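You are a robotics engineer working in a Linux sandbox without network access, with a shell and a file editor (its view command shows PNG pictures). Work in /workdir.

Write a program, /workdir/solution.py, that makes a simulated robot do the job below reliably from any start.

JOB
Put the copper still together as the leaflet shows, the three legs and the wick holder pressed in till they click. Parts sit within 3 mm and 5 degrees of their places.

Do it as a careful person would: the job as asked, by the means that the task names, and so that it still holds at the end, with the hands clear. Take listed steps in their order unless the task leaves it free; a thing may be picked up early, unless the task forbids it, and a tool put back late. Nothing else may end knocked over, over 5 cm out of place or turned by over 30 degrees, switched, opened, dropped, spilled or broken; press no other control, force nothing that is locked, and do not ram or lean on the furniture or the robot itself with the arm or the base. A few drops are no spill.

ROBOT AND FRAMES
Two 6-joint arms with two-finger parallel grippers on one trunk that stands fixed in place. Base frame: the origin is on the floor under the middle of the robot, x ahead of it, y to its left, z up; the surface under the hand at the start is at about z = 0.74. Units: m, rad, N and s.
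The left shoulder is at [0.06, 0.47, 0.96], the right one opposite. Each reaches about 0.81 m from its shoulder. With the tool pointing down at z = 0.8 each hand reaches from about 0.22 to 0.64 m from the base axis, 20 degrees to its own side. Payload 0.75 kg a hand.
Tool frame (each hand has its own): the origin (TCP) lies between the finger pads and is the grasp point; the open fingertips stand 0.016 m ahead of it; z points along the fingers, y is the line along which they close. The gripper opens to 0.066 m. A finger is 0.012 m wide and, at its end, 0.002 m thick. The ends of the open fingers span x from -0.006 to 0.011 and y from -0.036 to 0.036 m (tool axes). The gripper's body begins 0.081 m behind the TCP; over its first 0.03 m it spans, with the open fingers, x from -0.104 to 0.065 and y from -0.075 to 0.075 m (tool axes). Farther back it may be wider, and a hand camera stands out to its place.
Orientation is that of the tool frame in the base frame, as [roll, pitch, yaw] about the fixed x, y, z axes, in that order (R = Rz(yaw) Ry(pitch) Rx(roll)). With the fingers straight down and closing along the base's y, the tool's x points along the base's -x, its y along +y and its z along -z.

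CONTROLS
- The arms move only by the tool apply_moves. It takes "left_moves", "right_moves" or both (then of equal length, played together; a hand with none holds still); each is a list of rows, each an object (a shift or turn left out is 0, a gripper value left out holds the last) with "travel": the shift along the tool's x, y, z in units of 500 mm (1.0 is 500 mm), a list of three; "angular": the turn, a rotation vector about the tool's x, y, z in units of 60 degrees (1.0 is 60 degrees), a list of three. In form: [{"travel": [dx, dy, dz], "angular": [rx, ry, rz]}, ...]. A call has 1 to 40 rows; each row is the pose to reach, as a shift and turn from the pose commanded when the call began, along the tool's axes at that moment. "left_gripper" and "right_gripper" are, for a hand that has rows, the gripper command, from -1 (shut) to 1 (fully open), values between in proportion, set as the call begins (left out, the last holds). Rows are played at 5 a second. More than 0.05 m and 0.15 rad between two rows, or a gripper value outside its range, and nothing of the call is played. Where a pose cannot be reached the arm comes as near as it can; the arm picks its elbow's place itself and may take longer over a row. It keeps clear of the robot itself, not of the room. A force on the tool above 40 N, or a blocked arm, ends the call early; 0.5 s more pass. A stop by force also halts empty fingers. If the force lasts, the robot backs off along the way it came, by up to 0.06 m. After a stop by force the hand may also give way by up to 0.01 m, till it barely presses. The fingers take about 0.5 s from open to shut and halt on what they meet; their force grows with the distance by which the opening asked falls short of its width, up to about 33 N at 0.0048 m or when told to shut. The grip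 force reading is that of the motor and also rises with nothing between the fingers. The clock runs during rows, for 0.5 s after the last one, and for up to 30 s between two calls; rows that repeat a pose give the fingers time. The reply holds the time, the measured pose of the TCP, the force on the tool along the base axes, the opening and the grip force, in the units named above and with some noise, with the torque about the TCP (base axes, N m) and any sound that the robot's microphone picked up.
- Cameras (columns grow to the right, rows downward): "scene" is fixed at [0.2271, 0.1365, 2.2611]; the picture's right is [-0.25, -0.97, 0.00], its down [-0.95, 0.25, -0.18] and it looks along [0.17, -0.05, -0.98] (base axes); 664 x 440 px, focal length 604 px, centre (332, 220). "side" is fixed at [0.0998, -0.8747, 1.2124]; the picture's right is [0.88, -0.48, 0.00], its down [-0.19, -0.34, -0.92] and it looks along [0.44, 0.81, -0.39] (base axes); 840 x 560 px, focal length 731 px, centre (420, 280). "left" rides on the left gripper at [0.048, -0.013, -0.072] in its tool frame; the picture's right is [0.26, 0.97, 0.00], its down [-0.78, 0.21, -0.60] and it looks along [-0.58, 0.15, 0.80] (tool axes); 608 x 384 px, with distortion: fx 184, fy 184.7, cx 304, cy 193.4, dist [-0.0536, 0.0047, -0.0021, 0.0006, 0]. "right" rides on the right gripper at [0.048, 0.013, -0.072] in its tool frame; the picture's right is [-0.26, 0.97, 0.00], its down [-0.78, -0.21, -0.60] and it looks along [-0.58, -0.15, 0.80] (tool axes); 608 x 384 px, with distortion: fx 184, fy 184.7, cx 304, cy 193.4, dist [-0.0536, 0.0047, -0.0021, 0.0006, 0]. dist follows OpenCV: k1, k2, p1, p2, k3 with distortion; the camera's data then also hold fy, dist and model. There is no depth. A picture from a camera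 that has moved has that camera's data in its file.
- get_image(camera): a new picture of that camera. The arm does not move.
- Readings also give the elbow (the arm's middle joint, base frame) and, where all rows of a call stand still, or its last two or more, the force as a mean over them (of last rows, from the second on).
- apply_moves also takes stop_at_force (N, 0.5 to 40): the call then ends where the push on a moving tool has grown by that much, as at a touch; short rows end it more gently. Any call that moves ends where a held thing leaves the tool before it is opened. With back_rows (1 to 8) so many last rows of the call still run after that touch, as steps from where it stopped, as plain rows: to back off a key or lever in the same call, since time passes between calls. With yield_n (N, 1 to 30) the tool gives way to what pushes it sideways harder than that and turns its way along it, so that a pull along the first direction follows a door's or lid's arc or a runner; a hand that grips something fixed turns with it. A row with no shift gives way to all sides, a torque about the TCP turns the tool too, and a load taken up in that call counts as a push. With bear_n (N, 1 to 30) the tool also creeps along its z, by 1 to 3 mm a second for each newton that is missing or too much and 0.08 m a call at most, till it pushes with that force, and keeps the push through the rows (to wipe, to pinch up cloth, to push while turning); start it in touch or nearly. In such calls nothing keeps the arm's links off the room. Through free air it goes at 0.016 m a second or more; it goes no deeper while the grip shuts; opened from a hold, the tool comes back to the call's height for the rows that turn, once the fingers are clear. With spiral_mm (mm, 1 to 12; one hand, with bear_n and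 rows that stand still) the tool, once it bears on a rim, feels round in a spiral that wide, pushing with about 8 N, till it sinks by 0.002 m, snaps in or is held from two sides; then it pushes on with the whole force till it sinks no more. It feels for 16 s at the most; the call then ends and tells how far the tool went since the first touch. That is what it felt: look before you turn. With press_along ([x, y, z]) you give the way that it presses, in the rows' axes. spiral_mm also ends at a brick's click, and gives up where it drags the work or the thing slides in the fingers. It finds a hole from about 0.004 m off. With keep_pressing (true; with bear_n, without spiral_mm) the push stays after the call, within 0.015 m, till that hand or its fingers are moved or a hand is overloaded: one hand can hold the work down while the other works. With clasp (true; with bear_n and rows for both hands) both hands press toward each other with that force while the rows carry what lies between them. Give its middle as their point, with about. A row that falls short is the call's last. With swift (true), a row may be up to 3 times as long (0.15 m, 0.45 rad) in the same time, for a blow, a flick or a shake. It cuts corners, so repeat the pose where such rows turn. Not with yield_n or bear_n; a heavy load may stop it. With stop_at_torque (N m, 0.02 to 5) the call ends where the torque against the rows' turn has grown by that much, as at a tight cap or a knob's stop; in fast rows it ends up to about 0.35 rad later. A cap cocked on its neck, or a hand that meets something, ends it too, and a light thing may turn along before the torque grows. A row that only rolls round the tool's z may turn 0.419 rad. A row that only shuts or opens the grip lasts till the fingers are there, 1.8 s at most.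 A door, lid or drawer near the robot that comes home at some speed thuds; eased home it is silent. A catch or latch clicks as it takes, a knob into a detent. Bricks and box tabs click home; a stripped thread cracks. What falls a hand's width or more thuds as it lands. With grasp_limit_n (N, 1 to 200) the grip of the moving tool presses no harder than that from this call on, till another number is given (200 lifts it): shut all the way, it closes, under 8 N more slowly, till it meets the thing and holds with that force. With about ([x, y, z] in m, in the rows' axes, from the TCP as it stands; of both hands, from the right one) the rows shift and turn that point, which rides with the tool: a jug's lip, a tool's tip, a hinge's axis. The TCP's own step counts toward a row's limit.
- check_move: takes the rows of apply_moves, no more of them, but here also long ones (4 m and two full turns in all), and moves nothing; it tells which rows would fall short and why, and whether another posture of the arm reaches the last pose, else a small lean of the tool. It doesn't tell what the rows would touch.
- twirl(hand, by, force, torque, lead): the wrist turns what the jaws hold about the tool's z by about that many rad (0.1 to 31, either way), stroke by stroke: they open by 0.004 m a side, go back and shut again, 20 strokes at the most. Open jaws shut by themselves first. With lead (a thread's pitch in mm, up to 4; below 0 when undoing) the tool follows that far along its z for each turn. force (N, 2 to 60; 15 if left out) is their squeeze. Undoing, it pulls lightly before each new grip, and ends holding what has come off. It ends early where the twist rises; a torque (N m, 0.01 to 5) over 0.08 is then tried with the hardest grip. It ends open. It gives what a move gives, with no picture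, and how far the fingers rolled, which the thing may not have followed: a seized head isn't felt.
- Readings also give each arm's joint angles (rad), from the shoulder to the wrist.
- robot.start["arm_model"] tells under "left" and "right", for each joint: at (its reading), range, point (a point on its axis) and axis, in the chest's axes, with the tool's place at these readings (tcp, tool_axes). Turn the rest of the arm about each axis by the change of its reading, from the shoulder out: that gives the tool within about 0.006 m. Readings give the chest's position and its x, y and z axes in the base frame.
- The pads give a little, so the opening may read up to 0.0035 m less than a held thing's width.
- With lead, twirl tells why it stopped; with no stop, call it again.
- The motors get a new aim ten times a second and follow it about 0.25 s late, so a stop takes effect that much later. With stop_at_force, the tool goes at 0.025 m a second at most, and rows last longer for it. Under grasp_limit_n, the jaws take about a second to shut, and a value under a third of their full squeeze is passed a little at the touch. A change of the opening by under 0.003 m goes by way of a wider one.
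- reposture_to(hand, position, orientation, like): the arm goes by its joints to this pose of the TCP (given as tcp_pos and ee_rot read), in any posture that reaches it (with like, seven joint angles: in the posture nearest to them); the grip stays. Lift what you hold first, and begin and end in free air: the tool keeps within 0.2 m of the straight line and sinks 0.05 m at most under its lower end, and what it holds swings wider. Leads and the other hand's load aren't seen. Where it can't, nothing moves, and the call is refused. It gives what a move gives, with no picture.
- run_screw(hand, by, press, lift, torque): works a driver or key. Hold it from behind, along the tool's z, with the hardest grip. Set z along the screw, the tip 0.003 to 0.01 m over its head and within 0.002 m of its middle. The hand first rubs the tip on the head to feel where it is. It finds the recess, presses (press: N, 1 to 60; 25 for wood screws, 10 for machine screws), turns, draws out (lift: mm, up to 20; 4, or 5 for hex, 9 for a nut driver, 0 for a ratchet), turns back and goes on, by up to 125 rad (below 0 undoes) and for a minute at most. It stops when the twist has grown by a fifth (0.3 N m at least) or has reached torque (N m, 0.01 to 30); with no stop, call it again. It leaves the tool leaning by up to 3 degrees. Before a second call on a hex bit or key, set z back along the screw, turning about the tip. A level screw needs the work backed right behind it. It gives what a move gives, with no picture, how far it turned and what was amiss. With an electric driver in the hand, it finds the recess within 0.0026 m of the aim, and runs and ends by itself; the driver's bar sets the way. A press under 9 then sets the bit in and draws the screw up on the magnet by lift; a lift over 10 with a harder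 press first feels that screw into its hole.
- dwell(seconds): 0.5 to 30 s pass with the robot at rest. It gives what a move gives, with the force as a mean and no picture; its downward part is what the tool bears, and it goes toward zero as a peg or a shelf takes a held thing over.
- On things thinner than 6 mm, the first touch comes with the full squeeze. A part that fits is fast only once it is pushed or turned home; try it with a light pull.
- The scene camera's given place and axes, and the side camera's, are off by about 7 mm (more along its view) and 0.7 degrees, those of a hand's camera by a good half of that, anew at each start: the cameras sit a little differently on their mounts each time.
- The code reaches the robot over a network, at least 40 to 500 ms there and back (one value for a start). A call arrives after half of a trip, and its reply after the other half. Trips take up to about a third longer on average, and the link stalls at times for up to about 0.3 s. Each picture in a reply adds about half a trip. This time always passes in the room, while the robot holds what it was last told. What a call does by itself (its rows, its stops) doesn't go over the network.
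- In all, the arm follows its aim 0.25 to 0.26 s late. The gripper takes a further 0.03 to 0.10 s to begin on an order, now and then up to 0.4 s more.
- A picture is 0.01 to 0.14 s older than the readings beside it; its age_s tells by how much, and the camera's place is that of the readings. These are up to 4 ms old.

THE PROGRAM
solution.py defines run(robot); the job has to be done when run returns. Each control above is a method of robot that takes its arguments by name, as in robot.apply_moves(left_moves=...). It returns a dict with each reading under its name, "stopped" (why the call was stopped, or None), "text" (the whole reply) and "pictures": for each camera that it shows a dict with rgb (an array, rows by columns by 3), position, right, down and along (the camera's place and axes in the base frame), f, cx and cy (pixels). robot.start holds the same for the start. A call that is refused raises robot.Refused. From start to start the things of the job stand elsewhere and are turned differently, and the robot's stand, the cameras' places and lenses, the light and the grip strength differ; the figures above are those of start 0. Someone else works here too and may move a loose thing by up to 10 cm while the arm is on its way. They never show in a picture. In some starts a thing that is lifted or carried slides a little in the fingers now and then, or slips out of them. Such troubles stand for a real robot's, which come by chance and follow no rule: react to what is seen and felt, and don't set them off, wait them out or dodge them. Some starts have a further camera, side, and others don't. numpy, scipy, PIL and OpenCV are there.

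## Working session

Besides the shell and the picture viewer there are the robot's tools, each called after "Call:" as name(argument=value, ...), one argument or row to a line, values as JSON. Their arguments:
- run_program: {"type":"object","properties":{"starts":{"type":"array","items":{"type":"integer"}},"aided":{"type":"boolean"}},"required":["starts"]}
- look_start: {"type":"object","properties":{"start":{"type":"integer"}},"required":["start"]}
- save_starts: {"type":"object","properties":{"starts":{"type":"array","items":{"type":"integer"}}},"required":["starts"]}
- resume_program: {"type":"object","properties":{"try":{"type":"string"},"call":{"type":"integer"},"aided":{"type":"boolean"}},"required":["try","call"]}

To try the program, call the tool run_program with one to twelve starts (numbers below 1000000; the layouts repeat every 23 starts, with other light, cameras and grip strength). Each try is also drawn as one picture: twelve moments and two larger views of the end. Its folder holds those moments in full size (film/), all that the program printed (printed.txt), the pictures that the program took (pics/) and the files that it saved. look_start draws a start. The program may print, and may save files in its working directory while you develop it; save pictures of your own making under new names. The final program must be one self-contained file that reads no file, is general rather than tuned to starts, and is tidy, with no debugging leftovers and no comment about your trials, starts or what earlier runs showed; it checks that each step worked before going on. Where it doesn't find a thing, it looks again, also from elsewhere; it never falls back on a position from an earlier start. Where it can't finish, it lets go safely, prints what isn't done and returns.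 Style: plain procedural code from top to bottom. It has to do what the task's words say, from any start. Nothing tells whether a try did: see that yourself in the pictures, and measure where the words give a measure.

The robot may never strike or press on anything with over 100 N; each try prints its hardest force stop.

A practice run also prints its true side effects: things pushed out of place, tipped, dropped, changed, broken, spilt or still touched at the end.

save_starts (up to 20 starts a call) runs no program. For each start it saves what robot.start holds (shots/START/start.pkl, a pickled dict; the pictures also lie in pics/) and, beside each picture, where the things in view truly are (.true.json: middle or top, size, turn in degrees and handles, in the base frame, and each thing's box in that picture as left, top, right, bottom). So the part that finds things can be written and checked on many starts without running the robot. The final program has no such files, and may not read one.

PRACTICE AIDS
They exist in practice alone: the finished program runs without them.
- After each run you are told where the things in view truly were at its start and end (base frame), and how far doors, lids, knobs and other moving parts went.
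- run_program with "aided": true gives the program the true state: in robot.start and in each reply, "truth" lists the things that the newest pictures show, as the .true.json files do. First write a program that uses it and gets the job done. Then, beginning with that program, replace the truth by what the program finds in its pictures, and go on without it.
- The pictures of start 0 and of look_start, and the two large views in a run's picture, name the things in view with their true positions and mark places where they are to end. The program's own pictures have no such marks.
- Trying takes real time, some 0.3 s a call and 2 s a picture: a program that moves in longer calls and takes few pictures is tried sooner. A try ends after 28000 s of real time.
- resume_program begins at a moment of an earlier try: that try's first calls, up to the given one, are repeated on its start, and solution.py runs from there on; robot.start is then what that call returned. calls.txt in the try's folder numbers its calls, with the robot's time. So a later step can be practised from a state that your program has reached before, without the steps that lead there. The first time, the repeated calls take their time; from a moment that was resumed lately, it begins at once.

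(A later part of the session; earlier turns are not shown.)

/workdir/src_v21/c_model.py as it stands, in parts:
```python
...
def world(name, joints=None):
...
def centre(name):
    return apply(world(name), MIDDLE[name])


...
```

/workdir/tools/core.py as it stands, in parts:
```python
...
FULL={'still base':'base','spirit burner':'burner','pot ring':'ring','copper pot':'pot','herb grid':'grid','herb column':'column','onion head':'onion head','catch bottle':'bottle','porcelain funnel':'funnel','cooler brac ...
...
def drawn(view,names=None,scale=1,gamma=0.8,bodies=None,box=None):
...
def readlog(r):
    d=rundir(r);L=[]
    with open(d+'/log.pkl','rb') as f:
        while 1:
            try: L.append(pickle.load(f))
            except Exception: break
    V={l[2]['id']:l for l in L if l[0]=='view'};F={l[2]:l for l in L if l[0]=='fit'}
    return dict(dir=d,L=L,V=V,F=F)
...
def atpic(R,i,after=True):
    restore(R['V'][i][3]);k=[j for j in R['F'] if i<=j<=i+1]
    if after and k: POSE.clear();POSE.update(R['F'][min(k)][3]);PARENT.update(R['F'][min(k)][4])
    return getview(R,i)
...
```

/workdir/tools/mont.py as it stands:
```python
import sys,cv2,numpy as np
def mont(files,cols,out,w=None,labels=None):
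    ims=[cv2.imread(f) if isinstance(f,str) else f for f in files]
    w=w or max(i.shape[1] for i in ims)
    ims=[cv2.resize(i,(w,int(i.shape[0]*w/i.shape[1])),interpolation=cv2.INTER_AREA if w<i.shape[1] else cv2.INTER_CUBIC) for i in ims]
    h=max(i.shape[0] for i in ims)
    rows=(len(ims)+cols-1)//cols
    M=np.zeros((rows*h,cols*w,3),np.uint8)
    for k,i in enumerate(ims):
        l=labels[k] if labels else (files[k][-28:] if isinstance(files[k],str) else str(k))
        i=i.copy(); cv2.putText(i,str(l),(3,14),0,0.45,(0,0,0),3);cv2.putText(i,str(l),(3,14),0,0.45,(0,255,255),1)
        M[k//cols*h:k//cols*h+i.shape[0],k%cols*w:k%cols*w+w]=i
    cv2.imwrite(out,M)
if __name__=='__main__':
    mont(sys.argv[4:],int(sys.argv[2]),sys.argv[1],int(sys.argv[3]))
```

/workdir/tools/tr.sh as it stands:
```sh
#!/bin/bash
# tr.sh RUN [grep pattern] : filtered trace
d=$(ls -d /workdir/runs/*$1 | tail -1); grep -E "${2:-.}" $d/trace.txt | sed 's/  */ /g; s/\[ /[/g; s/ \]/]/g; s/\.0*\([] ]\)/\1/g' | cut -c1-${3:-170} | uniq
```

Call:
run_program(
  starts=[101,102,103,104,105,106,107,108],
  aided=true,
)

```text
start 101: the program ran to its end; ended at 1536 s after 845 calls; force stops 0; side effects: none; picture: runs/023_start101/film.png
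truly, at the start (base frame, m): still base middle [0.545, 0.035, 0.827], turned -93.0 degrees; spirit burner middle [0.29, 0.323, 0.765], turned -85.0 degrees; pot ring middle [0.367, 0.418, 0.759], turned -90.0 degrees; copper pot middle [0.389, 0.135, 0.775], turned -31.0 degrees; herb grid middle [0.64, 0.39, 0.757], turned 179.0 degrees; herb column middle [0.517, 0.249, 0.771], turned 89.0 degrees; onion head middle [0.688, -0.262, 0.766], turned 40.0 degrees; catch bottle middle [0.278, -0.155, 0.77], turned -148.0 degrees; porcelain funnel middle [0.337, -0.35, 0.766], turned -5.0 degrees; cooler bracket middle [0.373, -0.003, 0.755], turned 140.0 degrees; cooling pot middle [0.454, -0.441, 0.779], turned -71.0 degrees; cooling coil middle [0.354, -0.188, 0.792], turned -41.0 degrees; swan neck pipe middle [0.595, -0.255, 0.787], turned -90.0 degrees; thermometer middle [0.427, 0.323, 0.759], turned -149.0 degrees; wick holder middle [0.503, 0.401, 0.762], turned -10.0 degrees; stand leg middle [0.582, 0.453, 0.793], turned -90.0 degrees
truly, at the end (base frame, m): still base middle [0.544, 0.036, 0.827], turned -94.0 degrees; spirit burner middle [0.544, 0.101, 0.777], turned 142.0 degrees; pot ring middle [0.545, 0.101, 0.833], turned -94.0 degrees; copper pot middle [0.546, 0.101, 0.862], turned -24.0 degrees; herb grid middle [0.545, 0.101, 0.894], turned 144.0 degrees; herb column middle [0.546, 0.102, 0.91], turned 64.0 degrees; onion head middle [0.546, 0.102, 0.95], turned 31.0 degrees; catch bottle middle [0.535, -0.043, 0.788], turned 123.0 degrees; porcelain funnel middle [0.536, -0.042, 0.822], turned 32.0 degrees; cooler bracket middle [0.548, -0.044, 0.896], turned -94.0 degrees; cooling pot middle [0.536, -0.042, 0.884], turned -71.0 degrees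; cooling coil middle [0.535, -0.042, 0.903], turned -74.0 degrees; swan neck pipe middle [0.54, 0.03, 0.973], turned -95.0 degrees; thermometer middle [0.508, 0.297, 0.757], turned -141.0 degrees; wick holder middle [0.544, 0.101, 0.802], turned -44.0 degrees; stand leg middle [0.519, 0.065, 0.796], turned -136.0 degrees
Not in place: thermometer
calls 845 pics 354 cpu 310 wall 1810 mem 432

start 102: the program ran to its end; ended at 1701 s after 964 calls; force stops 0; side effects: none; picture: runs/023_start102/film.png
truly, at the start (base frame, m): still base middle [0.403, 0.005, 0.827], turned 6.0 degrees; spirit burner middle [0.653, 0.45, 0.759], turned -90.0 degrees; pot ring middle [0.325, 0.412, 0.759], turned -90.0 degrees; copper pot middle [0.533, 0.158, 0.775], turned 55.0 degrees; herb grid middle [0.32, 0.286, 0.761], turned 58.0 degrees; herb column middle [0.287, 0.143, 0.763], turned -89.0 degrees; onion head middle [0.65, -0.222, 0.766], turned 121.0 degrees; catch bottle middle [0.383, -0.356, 0.778], turned 2.0 degrees; porcelain funnel middle [0.276, -0.311, 0.766], turned -101.0 degrees; cooler bracket middle [0.313, -0.227, 0.763], turned -80.0 degrees; cooling pot middle [0.505, -0.424, 0.779], turned -34.0 degrees; cooling coil middle [0.445, -0.282, 0.792], turned -90.0 degrees; swan neck pipe middle [0.525, -0.283, 0.787], turned -90.0 degrees; thermometer middle [0.391, 0.29, 0.759], turned 6.0 degrees; wick holder middle [0.578, 0.068, 0.754], turned -77.0 degrees; stand leg middle [0.54, 0.445, 0.793], turned -90.0 degrees
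truly, at the end (base frame, m): still base middle [0.403, 0.005, 0.827], turned 6.0 degrees; spirit burner middle [0.338, -0.005, 0.777], turned -145.0 degrees; pot ring middle [0.339, -0.006, 0.833], turned -114.0 degrees; copper pot middle [0.339, -0.007, 0.862], turned 62.0 degrees; herb grid middle [0.338, -0.007, 0.894], turned -6.0 degrees; herb column middle [0.339, -0.007, 0.91], turned -110.0 degrees; onion head middle [0.339, -0.007, 0.95], turned 155.0 degrees; catch bottle middle [0.483, 0.008, 0.788], turned 95.0 degrees; porcelain funnel middle [0.484, 0.009, 0.822], turned -148.0 degrees; cooler bracket middle [0.482, 0.022, 0.896], turned 6.0 degrees; cooling pot middle [0.483, 0.009, 0.884], turned -3.0 degrees; cooling coil middle [0.483, 0.009, 0.903], turned -93.0 degrees; swan neck pipe middle [0.411, 0.001, 0.973], turned 6.0 degrees; thermometer middle [0.339, -0.007, 1.007], turned -19.0 degrees; wick holder middle [0.338, -0.006, 0.802], turned -49.0 degrees; stand leg middle [0.379, -0.024, 0.796], turned -140.0 degrees
calls 964 pics 389 cpu 264 wall 1999 mem 364

start 103: the program ran to its end; ended at 1201 s after 739 calls; force stops 0; side effects: none; picture: runs/023_start103/film.png
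truly, at the start (base frame, m): still base middle [0.519, 0.03, 0.827], turned -89.0 degrees; spirit burner middle [0.718, 0.333, 0.759], turned 69.0 degrees; pot ring middle [0.375, 0.412, 0.759], turned -90.0 degrees; copper pot middle [0.312, 0.242, 0.783], turned -118.0 degrees; herb grid middle [0.311, 0.065, 0.753], turned 117.0 degrees; herb column middle [0.533, 0.495, 0.768], turned 12.0 degrees; onion head middle [0.341, -0.047, 0.766], turned -150.0 degrees; catch bottle middle [0.545, -0.424, 0.77], turned -25.0 degrees; porcelain funnel middle [0.391, -0.377, 0.766], turned 95.0 degrees; cooler bracket middle [0.35, -0.165, 0.763], turned 171.0 degrees; cooling pot middle [0.466, -0.282, 0.787], turned 149.0 degrees; cooling coil middle [0.494, -0.161, 0.792], turned -69.0 degrees; swan neck pipe middle [0.593, -0.248, 0.787], turned -88.0 degrees; thermometer middle [0.386, 0.039, 0.751], turned -27.0 degrees; wick holder middle [0.661, 0.417, 0.754], turned -20.0 degrees; stand leg middle [0.59, 0.445, 0.793], turned -90.0 degrees
truly, at the end (base frame, m): still base middle [0.52, 0.029, 0.827], turned -90.0 degrees; spirit burner middle [0.516, 0.094, 0.777], turned 69.0 degrees; pot ring middle [0.516, 0.094, 0.833], turned -90.0 degrees; copper pot middle [0.517, 0.094, 0.862], turned -117.0 degrees; herb grid middle [0.518, 0.094, 0.894], turned 124.0 degrees; herb column middle [0.517, 0.094, 0.91], turned -43.0 degrees; onion head middle [0.518, 0.094, 0.95], turned -131.0 degrees; catch bottle middle [0.517, -0.05, 0.788], turned -23.0 degrees; porcelain funnel middle [0.516, -0.051, 0.822], turned 76.0 degrees; cooler bracket middle [0.53, -0.05, 0.896], turned -89.0 degrees; cooling pot middle [0.518, -0.05, 0.884], turned 138.0 degrees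; cooling coil middle [0.516, -0.05, 0.903], turned -73.0 degrees; swan neck pipe middle [0.517, 0.022, 0.973], turned -91.0 degrees; thermometer middle [0.518, 0.094, 1.007], turned -18.0 degrees; wick holder middle [0.516, 0.094, 0.803], turned 10.0 degrees; stand leg middle [0.494, 0.056, 0.796], turned -169.0 degrees
calls 739 pics 292 cpu 212 wall 1490 mem 398

start 104: the program ran to its end; ended at 752 s after 286 calls; force stops 0; side effects: none; picture: runs/023_start104/film.png
truly, at the start (base frame, m): still base middle [0.457, -0.006, 0.827], turned 42.0 degrees; spirit burner middle [0.493, 0.425, 0.767], turned 71.0 degrees; pot ring middle [0.375, 0.362, 0.759], turned -90.0 degrees; copper pot middle [0.32, 0.216, 0.783], turned -67.0 degrees; herb grid middle [0.753, 0.388, 0.753], turned 60.0 degrees; herb column middle [0.532, 0.199, 0.771], turned 8.0 degrees; onion head middle [0.325, -0.396, 0.774], turned -94.0 degrees; catch bottle middle [0.656, -0.248, 0.77], turned 135.0 degrees; porcelain funnel middle [0.534, -0.482, 0.758], turned -113.0 degrees; cooler bracket middle [0.315, -0.255, 0.766], turned 82.0 degrees; cooling pot middle [0.448, -0.457, 0.779], turned 173.0 degrees; cooling coil middle [0.518, -0.266, 0.792], turned -93.0 degrees; swan neck pipe middle [0.595, -0.305, 0.787], turned -90.0 degrees; thermometer middle [0.689, 0.283, 0.751], turned -163.0 degrees; wick holder middle [0.644, 0.196, 0.751], turned -35.0 degrees; stand leg middle [0.59, 0.395, 0.793], turned -90.0 degrees
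truly, at the end (base frame, m): still base middle [0.457, -0.006, 0.827], turned 42.0 degrees; spirit burner middle [0.412, -0.053, 0.777], turned 3.0 degrees; pot ring middle [0.375, 0.362, 0.759], turned -90.0 degrees; copper pot middle [0.32, 0.216, 0.783], turned -67.0 degrees; herb grid middle [0.753, 0.388, 0.753], turned 60.0 degrees; herb column middle [0.486, 0.298, 0.771], turned -32.0 degrees; onion head middle [0.325, -0.396, 0.774], turned -94.0 degrees; catch bottle middle [0.656, -0.248, 0.77], turned 135.0 degrees; porcelain funnel middle [0.534, -0.482, 0.758], turned -113.0 degrees; cooler bracket middle [0.315, -0.255, 0.766], turned 82.0 degrees; cooling pot middle [0.448, -0.457, 0.779], turned 173.0 degrees; cooling coil middle [0.518, -0.266, 0.792], turned -93.0 degrees; swan neck pipe middle [0.595, -0.305, 0.787], turned -90.0 degrees; thermometer middle [0.762, 0.254, 0.751], turned -62.0 degrees; wick holder middle [0.692, 0.221, 0.753], turned -13.0 degrees; stand leg middle [0.59, 0.395, 0.793], turned -90.0 degrees
Not in place: wick holder, first leg, second leg, third leg, ring, pot, grid, column, onion head, bottle, funnel, bracket, cooling pot, coil, pipe, thermometer
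calls 286 pics 121 cpu 253 wall 896 mem 419

start 105: the program ran to its end; ended at 1629 s after 859 calls; force stops 0; side effects: none; picture: runs/023_start105/film.png
truly, at the start (base frame, m): still base middle [0.565, 0.0, 0.827], turned -90.0 degrees; spirit burner middle [0.469, 0.195, 0.767], turned 16.0 degrees; pot ring middle [0.4, 0.338, 0.759], turned -86.0 degrees; copper pot middle [0.412, -0.049, 0.775], turned -71.0 degrees; herb grid middle [0.423, 0.095, 0.753], turned 142.0 degrees; herb column middle [0.554, 0.279, 0.771], turned 112.0 degrees; onion head middle [0.344, -0.329, 0.772], turned -138.0 degrees; catch bottle middle [0.487, -0.502, 0.77], turned 150.0 degrees; porcelain funnel middle [0.589, -0.244, 0.766], turned 14.0 degrees; cooler bracket middle [0.461, -0.214, 0.763], turned 60.0 degrees; cooling pot middle [0.553, -0.337, 0.785], turned 35.0 degrees; cooling coil middle [0.32, -0.162, 0.784], turned -24.0 degrees; swan neck pipe middle [0.645, -0.305, 0.787], turned -90.0 degrees; thermometer middle [0.718, 0.379, 0.751], turned 38.0 degrees; wick holder middle [0.719, 0.292, 0.754], turned 153.0 degrees; stand leg middle [0.612, 0.387, 0.793], turned -86.0 degrees
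truly, at the end (base frame, m): still base middle [0.565, 0.0, 0.827], turned -90.0 degrees; spirit burner middle [0.562, 0.065, 0.777], turned 9.0 degrees; pot ring middle [0.562, 0.065, 0.833], turned -90.0 degrees; copper pot middle [0.563, 0.064, 0.862], turned -51.0 degrees; herb grid middle [0.564, 0.064, 0.894], turned -7.0 degrees; herb column middle [0.563, 0.064, 0.91], turned 72.0 degrees; onion head middle [0.563, 0.064, 0.95], turned -4.0 degrees; catch bottle middle [0.562, -0.08, 0.788], turned 174.0 degrees; porcelain funnel middle [0.562, -0.08, 0.822], turned 17.0 degrees; cooler bracket middle [0.575, -0.08, 0.897], turned -90.0 degrees; cooling pot middle [0.562, -0.079, 0.884], turned 28.0 degrees; cooling coil middle [0.075, -0.158, 0.071], turned 145.0 degrees; swan neck pipe middle [0.645, -0.305, 0.787], turned -90.0 degrees; thermometer middle [0.718, 0.379, 0.751], turned 38.0 degrees; wick holder middle [0.562, 0.065, 0.802], turned 41.0 degrees; stand leg middle [0.539, 0.027, 0.796], turned -119.0 degrees
Not in place: coil, pipe, thermometer
calls 859 pics 350 cpu 375 wall 1918 mem 444

start 106: the program ran to its end; ended at 2113 s after 1089 calls; force stops 0; side effects: none; picture: runs/023_start106/film.png
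truly, at the start (base frame, m): still base middle [0.527, -0.003, 0.827], turned 115.0 degrees; spirit burner middle [0.435, 0.199, 0.767], turned 160.0 degrees; pot ring middle [0.355, 0.36, 0.759], turned -90.0 degrees; copper pot middle [0.335, 0.036, 0.775], turned 162.0 degrees; herb grid middle [0.673, 0.291, 0.753], turned 80.0 degrees; herb column middle [0.317, 0.228, 0.771], turned 76.0 degrees; onion head middle [0.468, -0.238, 0.774], turned 126.0 degrees; catch bottle middle [0.326, -0.477, 0.758], turned 3.0 degrees; porcelain funnel middle [0.369, -0.058, 0.758], turned 91.0 degrees; cooler bracket middle [0.311, -0.208, 0.764], turned 87.0 degrees; cooling pot middle [0.497, -0.458, 0.779], turned 50.0 degrees; cooling coil middle [0.748, -0.259, 0.784], turned 176.0 degrees; swan neck pipe middle [0.595, -0.305, 0.787], turned -90.0 degrees; thermometer middle [0.705, 0.367, 0.751], turned 2.0 degrees; wick holder middle [0.613, 0.334, 0.754], turned -126.0 degrees; stand leg middle [0.57, 0.393, 0.793], turned -90.0 degrees
truly, at the end (base frame, m): still base middle [0.527, -0.003, 0.827], turned 115.0 degrees; spirit burner middle [0.559, -0.061, 0.777], turned -44.0 degrees; pot ring middle [0.559, -0.061, 0.833], turned -5.0 degrees; copper pot middle [0.559, -0.06, 0.862], turned 146.0 degrees; herb grid middle [0.558, -0.06, 0.894], turned -90.0 degrees; herb column middle [0.559, -0.06, 0.91], turned 168.0 degrees; onion head middle [0.559, -0.06, 0.95], turned 112.0 degrees; catch bottle middle [0.497, 0.07, 0.788], turned 7.0 degrees; porcelain funnel middle [0.497, 0.071, 0.822], turned 59.0 degrees; cooler bracket middle [0.485, 0.065, 0.896], turned 115.0 degrees; cooling pot middle [0.497, 0.07, 0.884], turned 61.0 degrees; cooling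 coil middle [0.665, -0.059, 0.765], turned -177.0 degrees; swan neck pipe middle [0.595, -0.305, 0.787], turned -90.0 degrees; thermometer middle [0.705, 0.367, 0.751], turned 2.0 degrees; wick holder middle [0.559, -0.061, 0.802], turned 32.0 degrees; stand leg middle [0.562, -0.017, 0.796], turned -74.0 degrees
Not in place: coil, pipe, thermometer
calls 1089 pics 442 cpu 542 wall 2385 mem 447

start 107: the simulator could not run this start; take another

start 108: the program ran to its end; ended at 1520 s after 852 calls; force stops 0; side effects: none; picture: runs/023_start108/film.png
truly, at the start (base frame, m): still base middle [0.568, 0.015, 0.827], turned -92.0 degrees; spirit burner middle [0.782, 0.31, 0.759], turned -76.0 degrees; pot ring middle [0.425, 0.362, 0.759], turned -90.0 degrees; copper pot middle [0.485, 0.226, 0.783], turned 116.0 degrees; herb grid middle [0.399, 0.122, 0.753], turned 179.0 degrees; herb column middle [0.36, 0.022, 0.763], turned -106.0 degrees; onion head middle [0.618, -0.481, 0.766], turned 121.0 degrees; catch bottle middle [0.397, -0.426, 0.778], turned -91.0 degrees; porcelain funnel middle [0.325, -0.282, 0.758], turned 83.0 degrees; cooler bracket middle [0.419, -0.201, 0.763], turned 168.0 degrees; cooling pot middle [0.497, -0.471, 0.779], turned -110.0 degrees; cooling coil middle [0.52, -0.187, 0.792], turned -35.0 degrees; swan neck pipe middle [0.635, -0.3, 0.787], turned -89.0 degrees; thermometer middle [0.676, 0.165, 0.751], turned 85.0 degrees; wick holder middle [0.649, 0.458, 0.754], turned -138.0 degrees; stand leg middle [0.64, 0.395, 0.793], turned -90.0 degrees
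truly, at the end (base frame, m): still base middle [0.567, 0.015, 0.827], turned -92.0 degrees; spirit burner middle [0.566, 0.079, 0.777], turned -50.0 degrees; pot ring middle [0.567, 0.08, 0.833], turned -92.0 degrees; copper pot middle [0.567, 0.079, 0.862], turned 104.0 degrees; herb grid middle [0.568, 0.078, 0.894], turned -133.0 degrees; herb column middle [0.568, 0.079, 0.91], turned -90.0 degrees; onion head middle [0.568, 0.079, 0.95], turned 108.0 degrees; catch bottle middle [0.561, -0.064, 0.788], turned -46.0 degrees; porcelain funnel middle [0.562, -0.064, 0.822], turned 46.0 degrees; cooler bracket middle [0.574, -0.065, 0.896], turned -92.0 degrees; cooling pot middle [0.562, -0.065, 0.884], turned -70.0 degrees; cooling coil middle [0.562, -0.065, 0.903], turned -17.0 degrees; swan neck pipe middle [0.564, 0.007, 0.973], turned -93.0 degrees; thermometer middle [0.568, 0.079, 1.007], turned 92.0 degrees; stand leg middle [0.542, 0.043, 0.796], turned -122.0 degrees; stand leg middle [0.546, 0.119, 0.796], turned 180.0 degrees
calls 852 pics 351 cpu 280 wall 1737 mem 493
```

```bash
cd /workdir; for r in 101 102 103 104 105 106 108; do echo == $r; tools/tr.sh 023_start$r "DROP|askew|stopped" 150; done; for r in 101 104 105 106; do echo == $r;  tools/tr.sh 023_start$r "STEP|plan|recog|examine|DROP|review|askew|shut|no room" 130 | tail -24; done
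```

```text
== 101
[247 p110 409s] DROP ring way [550.1 333.3 830.1]
[441 p189 704s] DROP bottle way [364.1 -118.7 860.9]
[500 p212 807s] DROP funnel way [373 -295 815.9]
[712 p294 1147s] DROP thermometer way [506.7 301.9 805]
[767 p318 1292s] askew thermometer 17.77 [505.7 303.1 748.7]
[837 p351 1495s] askew thermometer 18.08 [506.1 303.2 748.9]
== 102
[360 p156 623s] DROP grid lift [322.8 286.8 793]
[417 p175 726s] DROP column lift [290.9 144.6 792.4]
[498 p206 885s] DROP onion head way [622.7 -177.7 862.3]
[640 p270 1092s] DROP funnel way [313 -262.5 815.9]
[731 p303 1268s] DROP cooling pot way [512.1 -148.4 897]
[849 p347 1468s] DROP pipe way [514.8 -246.1 833.6]
[905 p367 1583s] DROP thermometer lift [395.1 290.9 789.2]
== 103
[216 p88 375s] DROP ring lift [379.6 413 793.4]
[299 p121 497s] DROP grid lift [313.4 67.9 786.5]
[355 p140 590s] DROP column lift [536.4 494.9 798.7]
[513 p205 823s] DROP bracket lift [354.8 -148.7 797.7]
[609 p240 973s] REPLY ['stopped in row 9 (right hand): the held thing left the tool; the commanded pose is now the measured one']
== 104
[239 p100 587s] askew wick holder -7.64 [477.3 89.1 781.6]
[284 p121 722s] askew wick holder -3.22 [484.3 85.6 759.4]
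== 105
[90 p38 196s] DROP column way [517.4 232.7 819.3]
[143 p58 294s] DROP first leg way [615.1 238.9 838.9]
[309 p127 537s] DROP pot lift [410.4 -45.7 805.4]
[441 p179 777s] DROP onion head way [510.3 -152.7 876.2]
[549 p219 1027s] DROP bottle lift [487.7 -500.9 803.4]
[611 p243 1126s] DROP funnel lift [591.3 -244.9 802.1]
[787 p320 1377s] DROP coil way [451 -24.7 888.7]
[824 p335 1478s] askew coil -50.13 [604.4 -46.9 815.6]
[857 p350 1592s] askew coil -56.46 [580.8 -77.6 769.5]
== 106
[84 p37 215s] DROP wick holder way [444.1 128.2 882.3]
[226 p93 518s] askew wick holder 22.76 [303.5 -97.5 751.7]
[314 p131 676s] DROP first leg way [546 90.2 919.8]
[561 p229 1071s] DROP grid way [624.2 123.6 830.2]
[644 p258 1219s] DROP column way [457.2 188.6 811.4]
[699 p278 1317s] DROP onion head way [561.8 -184.4 891.1]
[887 p353 1619s] DROP cooling pot lift [496.8 -463.2 811.8]
[979 p385 1765s] DROP coil way [635.8 -168.3 1002.8]
[1033 p412 1898s] askew coil 13.04 [671.7 -107.6 765.5]
[1084 p439 2066s] askew coil 15.34 [670.5 -107.1 767.3]
== 108
[79 p37 218s] askew wick holder -13.18 [608.5 -61.1 773.8]
[477 p209 896s] DROP onion head lift [618.1 -488.7 797.6]
[599 p258 1091s] DROP bracket way [405.1 -97.3 809.5]
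[659 p278 1199s] DROP cooling pot way [584.9 -308.2 878.8]
[718 p297 1300s] DROP coil lift [519.8 -196.8 818.9]
== 101
[699 p290 1120s] STEP thermometer
[699 p290 1120s] plan thermometer left -3.25 False
[709 p293 1141s] shut 28.5 33.3
[712 p294 1147s] DROP thermometer way [506.7 301.9 805]
[719 p295 1163s] examine thermometer 3.01 [671 588.8 753.9] 1
[725 p298 1178s] recognise thermometer -6 0.09
[725 p298 1178s] examine thermometer 2.2 [501.9 300.2 749.5] 1
[731 p301 1191s] recognise thermometer 14 0.46
[746 p308 1232s] examine thermometer 14.79 [506 303 748.9] 8
[752 p311 1250s] recognise thermometer 13 0.45
[767 p318 1292s] askew thermometer 17.77 [505.7 303.1 748.7]
[772 p321 1331s] recognise thermometer 14 0.5
[775 p322 1339s] examine thermometer 2.99 [671.1 588.9 754] 1
[781 p325 1353s] recognise thermometer -6 0.08
[781 p325 1353s] examine thermometer 2.17 [501.8 299.9 749.5] 1
[787 p328 1365s] recognise thermometer 13 0.48
[787 p328 1365s] examine thermometer 0.48 [212.6 140.5 755.3] 1
[793 p331 1380s] recognise thermometer -17 0.1
[793 p331 1380s] examine thermometer 0.18 [235.2 -31.7 755.4] 1
[800 p334 1399s] recognise thermometer -11 0.11
[816 p341 1444s] examine thermometer 17.71 [506.1 303 749.1] 8
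[822 p344 1459s] recognise thermometer 12 0.47
[837 p351 1495s] askew thermometer 18.08 [506.1 303.2 748.9]
[843 p354 1525s] recognise thermometer 14 0.49
== 104
[133 p52 327s] examine wick holder 2.87 [475.7 66.9 774.4] 1
[139 p55 340s] recognise wick holder 1 0.43
[139 p55 340s] examine wick holder 2.23 [655.8 204.8 741.8] 1
[145 p58 355s] recognise wick holder 8 0.31
[145 p58 355s] examine wick holder 0.12 [506.1 96.4 762.3] 1
[151 p61 371s] recognise wick holder -4 0.19
[166 p68 407s] examine wick holder 19.6 [662.2 212.3 741.9] 8
[172 p71 427s] recognise wick holder 31 0.55
[172 p71 427s] STEP wick holder
[172 p71 427s] plan wick holder left -5.69 False
[185 p76 450s] shut 0.2 26.2
[187 p76 453s] STEP wick holder
[187 p76 453s] plan wick holder left -5.8 False
[190 p77 456s] review wick holder 2
[197 p80 478s] examine wick holder 0.52 [504.7 80.7 773.8] 1
[203 p83 501s] recognise wick holder -1 0.28
[218 p90 536s] examine wick holder 4.04 [677.2 236.2 743.9] 8
[224 p93 552s] recognise wick holder 9 0.4
[239 p100 587s] askew wick holder -7.64 [477.3 89.1 781.6]
[242 p101 617s] examine wick holder 0.51 [504.7 80.9 773.8] 1
[248 p104 637s] recognise wick holder -4 0.29
[263 p111 671s] examine wick holder 5.8 [682.3 235.9 743.8] 8
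[269 p114 687s] recognise wick holder 10 0.41
[284 p121 722s] askew wick holder -3.22 [484.3 85.6 759.4]
== 105
[562 p223 1053s] STEP bottle
[562 p223 1053s] plan bottle right -1.97 False
[572 p226 1069s] shut 17.1 32.9
[598 p239 1099s] STEP funnel
[598 p239 1099s] plan funnel right -1.99 False
[610 p243 1124s] shut 36.7 33.1
[611 p243 1126s] DROP funnel lift [591.3 -244.9 802.1]
[618 p244 1142s] examine funnel 9.82 [606.8 -259 750.6] 1
[624 p247 1159s] recognise funnel 50 0.73
[624 p247 1159s] STEP funnel
[624 p247 1159s] plan funnel right -2 False
[636 p251 1177s] shut 36.7 33.1
[659 p262 1203s] STEP bracket
[659 p262 1203s] plan bracket right -5.05 False
[669 p265 1228s] shut 21 33.2
[729 p296 1290s] STEP cooling pot
[729 p296 1290s] plan cooling pot right -1.43 False
[739 p299 1308s] shut 57.6 33.5
[774 p316 1350s] STEP coil
[774 p316 1350s] plan coil right -2.56 False
[784 p319 1371s] shut 18 33.3
[787 p320 1377s] DROP coil way [451 -24.7 888.7]
[824 p335 1478s] askew coil -50.13 [604.4 -46.9 815.6]
[857 p350 1592s] askew coil -56.46 [580.8 -77.6 769.5]
== 106
[926 p365 1684s] plan cooling pot left -1.65 False
[938 p369 1703s] shut 56.8 32.9
[964 p380 1736s] STEP coil
[964 p380 1736s] plan coil right -2.27 False
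[976 p384 1759s] shut 17.9 32.8
[979 p385 1765s] DROP coil way [635.8 -168.3 1002.8]
[986 p386 1783s] examine coil 4.45 [650.9 -108.3 764.9] 1
[991 p389 1798s] recognise coil -4 0.42
[991 p389 1798s] examine coil 2.33 [622.9 -72.7 761.4] 1
[995 p392 1804s] recognise coil 1 0.45
[995 p392 1804s] examine coil 0.51 [659.7 -53.6 753.6] 1
[999 p395 1811s] recognise coil 4 0.45
[1014 p402 1851s] examine coil 10.03 [670.4 -107.4 765.9] 8
[1018 p405 1859s] recognise coil 5 0.46
[1033 p412 1898s] askew coil 13.04 [671.7 -107.6 765.5]
[1038 p415 1937s] recognise coil 6 0.49
[1041 p416 1949s] examine coil 3.38 [656.5 -83.5 739.7] 1
[1045 p419 1956s] recognise coil 5 0.48
[1045 p419 1956s] examine coil 0.13 [679.4 -39.5 764.5] 1
[1049 p422 1964s] recognise coil -1 0.41
[1079 p436 2046s] examine coil 18.19 [670.7 -107.5 766.6] 15
[1084 p439 2066s] recognise coil 5 0.48
[1084 p439 2066s] askew coil 15.34 [670.5 -107.1 767.3]
[1087 p442 2066s] recognise coil 6 0.48
```

```bash
cd /workdir; tools/tr.sh 023_start104 "wick|STEP|pick|shut|REPLY|wider|thermo" 150 | head -60; tools/tr.sh 023_start108 "wick" 150 | head -30
```

```text
[34 p16 77s] recognise thermometer 24 0.46
[34 p16 77s] recognise wick holder 15 0.31
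[34 p16 77s] examine wick holder 21.29 [631.5 196.9 759.3] 15
[40 p19 124s] recognise wick holder 38 0.52
[40 p19 124s] STEP burner
[44 p20 134s] pick burner 0.55 [16.5 1.4 53.9 -9.8 13.5 -0.4]
[46 p21 136s] pick burner 0.51 [6.3 -0.4 22.6 0.8 -2.8 0.7]
[48 p22 138s] pick burner 0.58 [0.2 -0.7 -0.3 4.4 -3.1 -0.7]
[50 p22 141s] shut 46.2 32.9
[71 p33 165s] STEP wick holder
[71 p33 165s] plan wick holder left -inf False
[79 p34 188s] pick column 0.62 [-0.8 2.2 52.7 -18.3 -5.7 3.8]
[81 p35 190s] pick column 0.56 [-0.7 -0.3 24 5.6 3.3 -2.4]
[83 p36 192s] pick column 0.52 [-1 -0.6 0.2 6.3 -2.1 -3.7]
[85 p36 194s] shut 55.6 33.4
[101 p41 214s] STEP wick holder
[101 p41 214s] plan wick holder left -64.39 [66.3 38.3 -64.3 31.2 2.5 76]
[105 p42 244s] pick wick holder 0.69 [26.2 0.9 39.4 -5 20.6 -0.1]
[107 p43 246s] pick wick holder 0.6 [16.7 -0.2 20.2 -0.2 6.8 3.6]
[109 p44 248s] pick wick holder 0.63 [-2.1 -1.8 -0.1 11.1 -7.6 -2.5]
[111 p45 250s] pick wick holder 0.62 [1.1 -0.4 -1.3 -4.9 3.7 3.5]
[113 p45 252s] shut 22.1 32.6
[115 p45 256s] STEP wick holder
[115 p45 256s] plan wick holder left -64.06 [66.3 38.3 -64.3 31.2 2.5 76]
[117 p46 278s] pick wick holder 0.61 [36.3 3.2 46.8 16.9 31 17]
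[119 p47 280s] pick wick holder 0.63 [14.8 -0.5 23 -1.4 -0.5 -2.9]
[121 p48 282s] pick wick holder 0.62 [0.9 -0.1 1.5 0.8 -7.4 4.1]
[122 p48 284s] shut 0 23.6
[124 p48 287s] STEP wick holder
[124 p48 287s] plan wick holder left -64.13 [66.3 38.3 -64.3 31.2 2.5 76]
[126 p49 310s] wider wick holder 0.16 0.2 0.94
[126 p49 310s] pick wick holder 0.16 [33.2 2.6 47.2 -4 1.7 9.5]
[126 p49 310s] review wick holder 2
[128 p50 313s] wider wick holder 0.12 0.2 2.57
[130 p51 317s] wider wick holder 0.08 0.16 2.2
[133 p52 327s] examine wick holder 2.87 [475.7 66.9 774.4] 1
[139 p55 340s] recognise wick holder 1 0.43
[139 p55 340s] examine wick holder 2.23 [655.8 204.8 741.8] 1
[145 p58 355s] recognise wick holder 8 0.31
[145 p58 355s] examine wick holder 0.12 [506.1 96.4 762.3] 1
[151 p61 371s] recognise wick holder -4 0.19
[166 p68 407s] examine wick holder 19.6 [662.2 212.3 741.9] 8
[172 p71 427s] recognise wick holder 31 0.55
[172 p71 427s] STEP wick holder
[172 p71 427s] plan wick holder left -5.69 False
[176 p72 440s] wider wick holder 0.46 0.45 0.12
[176 p72 440s] pick wick holder 0.46 [-31 -4.1 43.4 12.2 -5.6 -2.5]
[178 p73 443s] wider wick holder 0.44 0.45 0.05
[178 p73 443s] pick wick holder 0.44 [-12.3 -1 21.3 4.4 4.4 0.5]
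[180 p74 445s] pick wick holder 0.5 [0.1 -1.4 -0.3 1.8 -2 2.1]
[182 p75 447s] pick wick holder 0.44 [-0.7 -2 0 3 -2.7 4]
[184 p76 448s] wider wick holder 0.11 0.49 13.82
[184 p76 448s] pick wick holder 0.49 [3 -1.4 -1.9 -85.4 -32.2 25.8]
[185 p76 450s] shut 0.2 26.2
[187 p76 453s] STEP wick holder
[187 p76 453s] plan wick holder left -5.8 False
[190 p77 456s] wider wick holder 0.13 0.13 -0.3
[190 p77 456s] pick wick holder 0.13 [-26.3 -0.6 44.2 -2.2 -3 2.4]
[190 p77 456s] review wick holder 2
[192 p78 464s] wider wick holder 0.14 0.15 0.64
[34 p16 73s] recognise wick holder 9 0.37
[34 p16 73s] examine wick holder 9.09 [656.9 451 740.2] 15
[40 p19 120s] recognise wick holder 12 0.42
[43 p20 128s] examine wick holder 0.3 [676.9 -110.2 752] 1
[49 p23 142s] recognise wick holder -4 0.3
[79 p37 218s] askew wick holder -13.18 [608.5 -61.1 773.8]
[146 p64 349s] examine wick holder 2.9 [654 450.5 740.2] 1
[152 p67 366s] recognise wick holder 14 0.45
[152 p67 366s] examine wick holder 0.33 [644.3 -97.5 751.7] 1
[158 p70 383s] recognise wick holder -24 0.18
[173 p77 419s] examine wick holder 19.16 [658 451.9 739.8] 8
[179 p80 437s] recognise wick holder 20 0.5
[179 p80 437s] STEP wick holder
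[179 p80 437s] plan wick holder left -3.5 False
[183 p81 452s] pick wick holder 0.55 [11.8 -0.1 44.2 -1.1 -4.3 2.8]
[185 p82 454s] pick wick holder 0.57 [7.7 -0.1 23.2 2.3 -0.5 5.8]
[187 p83 456s] pick wick holder 0.52 [0.2 0.1 -0.5 -2.3 1 7.5]
[195 p86 471s] wider wick holder 0.4 0.41 0.84
[214 p96 490s] PLACED wick holder 0.33 0.17 0.73 [-64.1 -3.6 46.6] [-0.1 -0.3 30.2]
[851 p351 1518s] FINAL wick holder [0.2 0.8 1.1] 0 0.39
```

```bash
cd /workdir; export OPENBLAS_NUM_THREADS=1; cat > tools/t.py <<'EOF'
from core import *
R=readlog('023_start104');ims=[];lab=[];name='wick holder'
for i in (42,43,44,45,46,47,48,49,72,73,75,76):
    v=atpic(R,i);t=[t for t in R['V'][i][4] if FULL.get(t['name'])==name]
    print(i,centre(name)*1000,world(name)[:3,2],t and (t[0]['centre'],t[0].get('tilt')))
    ims.append(drawn(v,scale=320,box=(centre(name),0.08)));lab.append(str(i))
mont(ims,4,'/workdir/v/a.png',320,lab)
EOF
cd tools; python3 t.py
```

```text
42 [640.47 201.81 750.93] [ 0.75  0.15 -0.64] ([0.644, 0.196, 0.751], 131)
43 [640.48 201.83 750.9 ] [ 0.75  0.15 -0.65] ([0.644, 0.196, 0.751], 131)
44 [640.54 201.82 750.81] [ 0.75  0.15 -0.65] ([0.644, 0.196, 0.751], 131)
45 [640.52 201.81 750.85] [ 0.75  0.15 -0.65] ([0.644, 0.196, 0.751], 131)
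46 [640.14 202.53 750.89] [ 0.74  0.12 -0.66] ([0.644, 0.197, 0.751], 131)
47 [640.21 202.57 750.89] [ 0.74  0.12 -0.66] ([0.644, 0.197, 0.751], 131)
48 [640.36 202.58 750.81] [ 0.75  0.12 -0.66] ([0.644, 0.197, 0.751], 131)
49 [640.36 202.56 750.83] [ 0.75  0.12 -0.66] ([0.659, 0.204, 0.753], 50)
72 [656.38 208.9  752.65] [-0.7  -0.36  0.62] ([0.659, 0.204, 0.753], 50)
73 [656.42 208.87 752.72] [-0.7  -0.36  0.62] ([0.659, 0.204, 0.753], 50)
75 [656.4  208.92 752.59] [-0.69 -0.35  0.63] ([0.659, 0.204, 0.753], 50)
76 [655.7  210.74 752.81] [-0.72 -0.27  0.64] ([0.659, 0.205, 0.753], 50)
```

View /workdir/v/a.png

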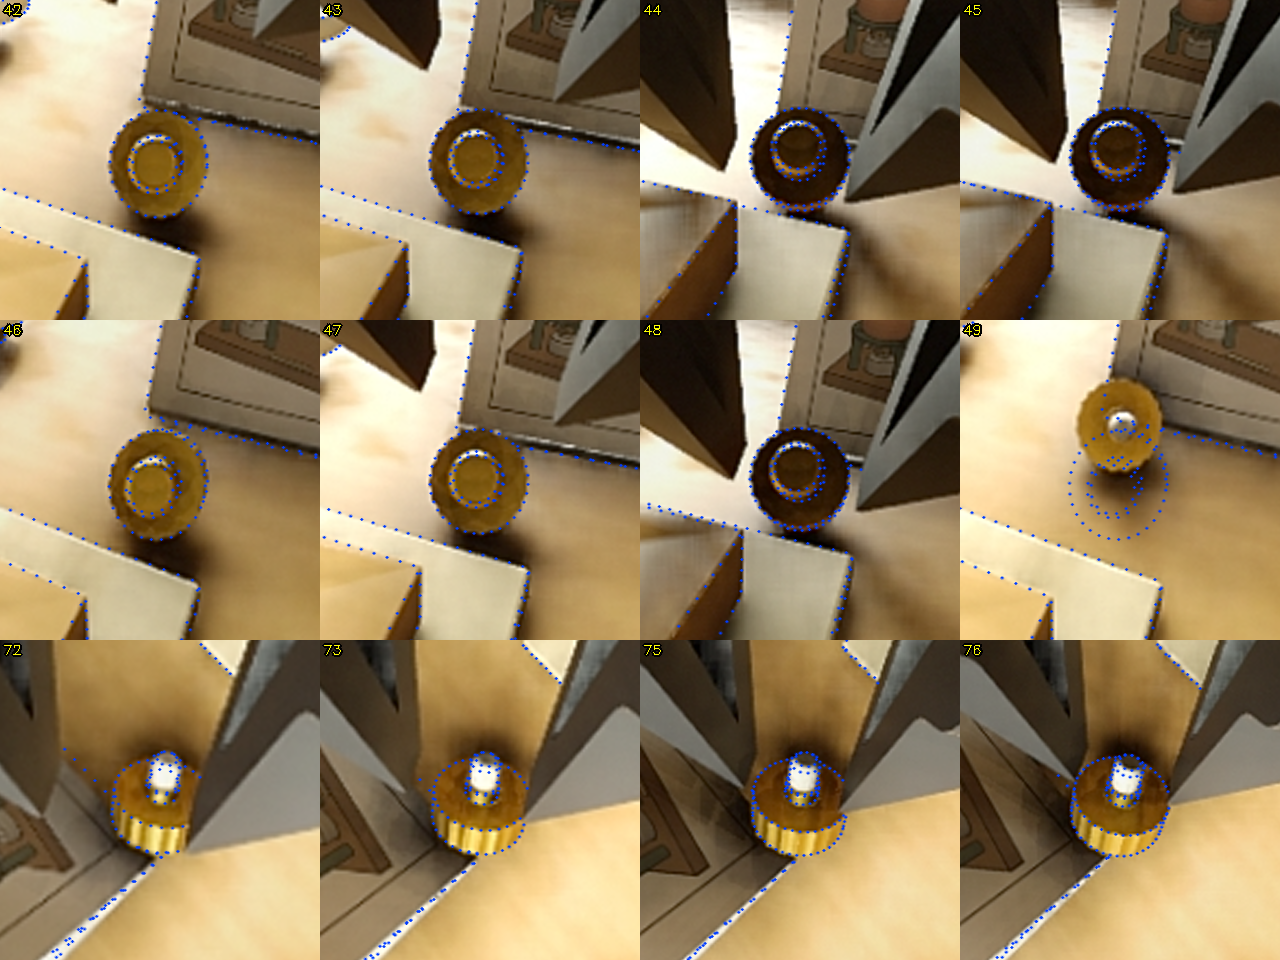

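```bash
cd /workdir; export OPENBLAS_NUM_THREADS=1; cat > tools/t.py <<'EOF'
from core import *
ims=[];lab=[]
for r,name,ids,size in (('023_start101','thermometer',(299,300,301,309),0.1),('023_start104','wick holder',(91,92,93,112),0.1),('023_start106','coil',(403,404,405,413),0.25),('023_start108','wick holder',(17,18,19,65),0.1)):
    R=readlog(r);c=[t for i in ids for t in R['V'][i][4] if FULL.get(t['name'])==name][0];print(c)
    for i in ids:
        v=atpic(R,i);ims.append(drawn(v,scale=320,box=(np.array(c['centre']),size)));lab.append(str(i))
mont(ims,4,'/workdir/v/a.png',320,lab)
EOF
cd tools; python3 t.py
```

```text
{'name': 'thermometer', 'centre': [0.508, 0.297, 0.757], 'size': [0.03, 0.03, 0.023], 'yaw': -141.0, 'tilt': 47, 'foot_top_z': [0.738, 0.777]}
{'name': 'wick holder', 'centre': [0.692, 0.221, 0.753], 'size': [0.024, 0.024, 0.028], 'yaw': -13.0, 'tilt': 50, 'foot_top_z': [0.731, 0.775]}
{'name': 'cooling coil', 'centre': [0.665, -0.059, 0.765], 'size': [0.051, 0.051, 0.088], 'yaw': -177.0, 'tilt': 93, 'foot_top_z': [0.727, 0.803]}
{'name': 'wick holder', 'centre': [0.649, 0.458, 0.754], 'size': [0.024, 0.024, 0.028], 'yaw': -138.0, 'tilt': 0, 'foot_top_z': [0.74, 0.768]}
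```

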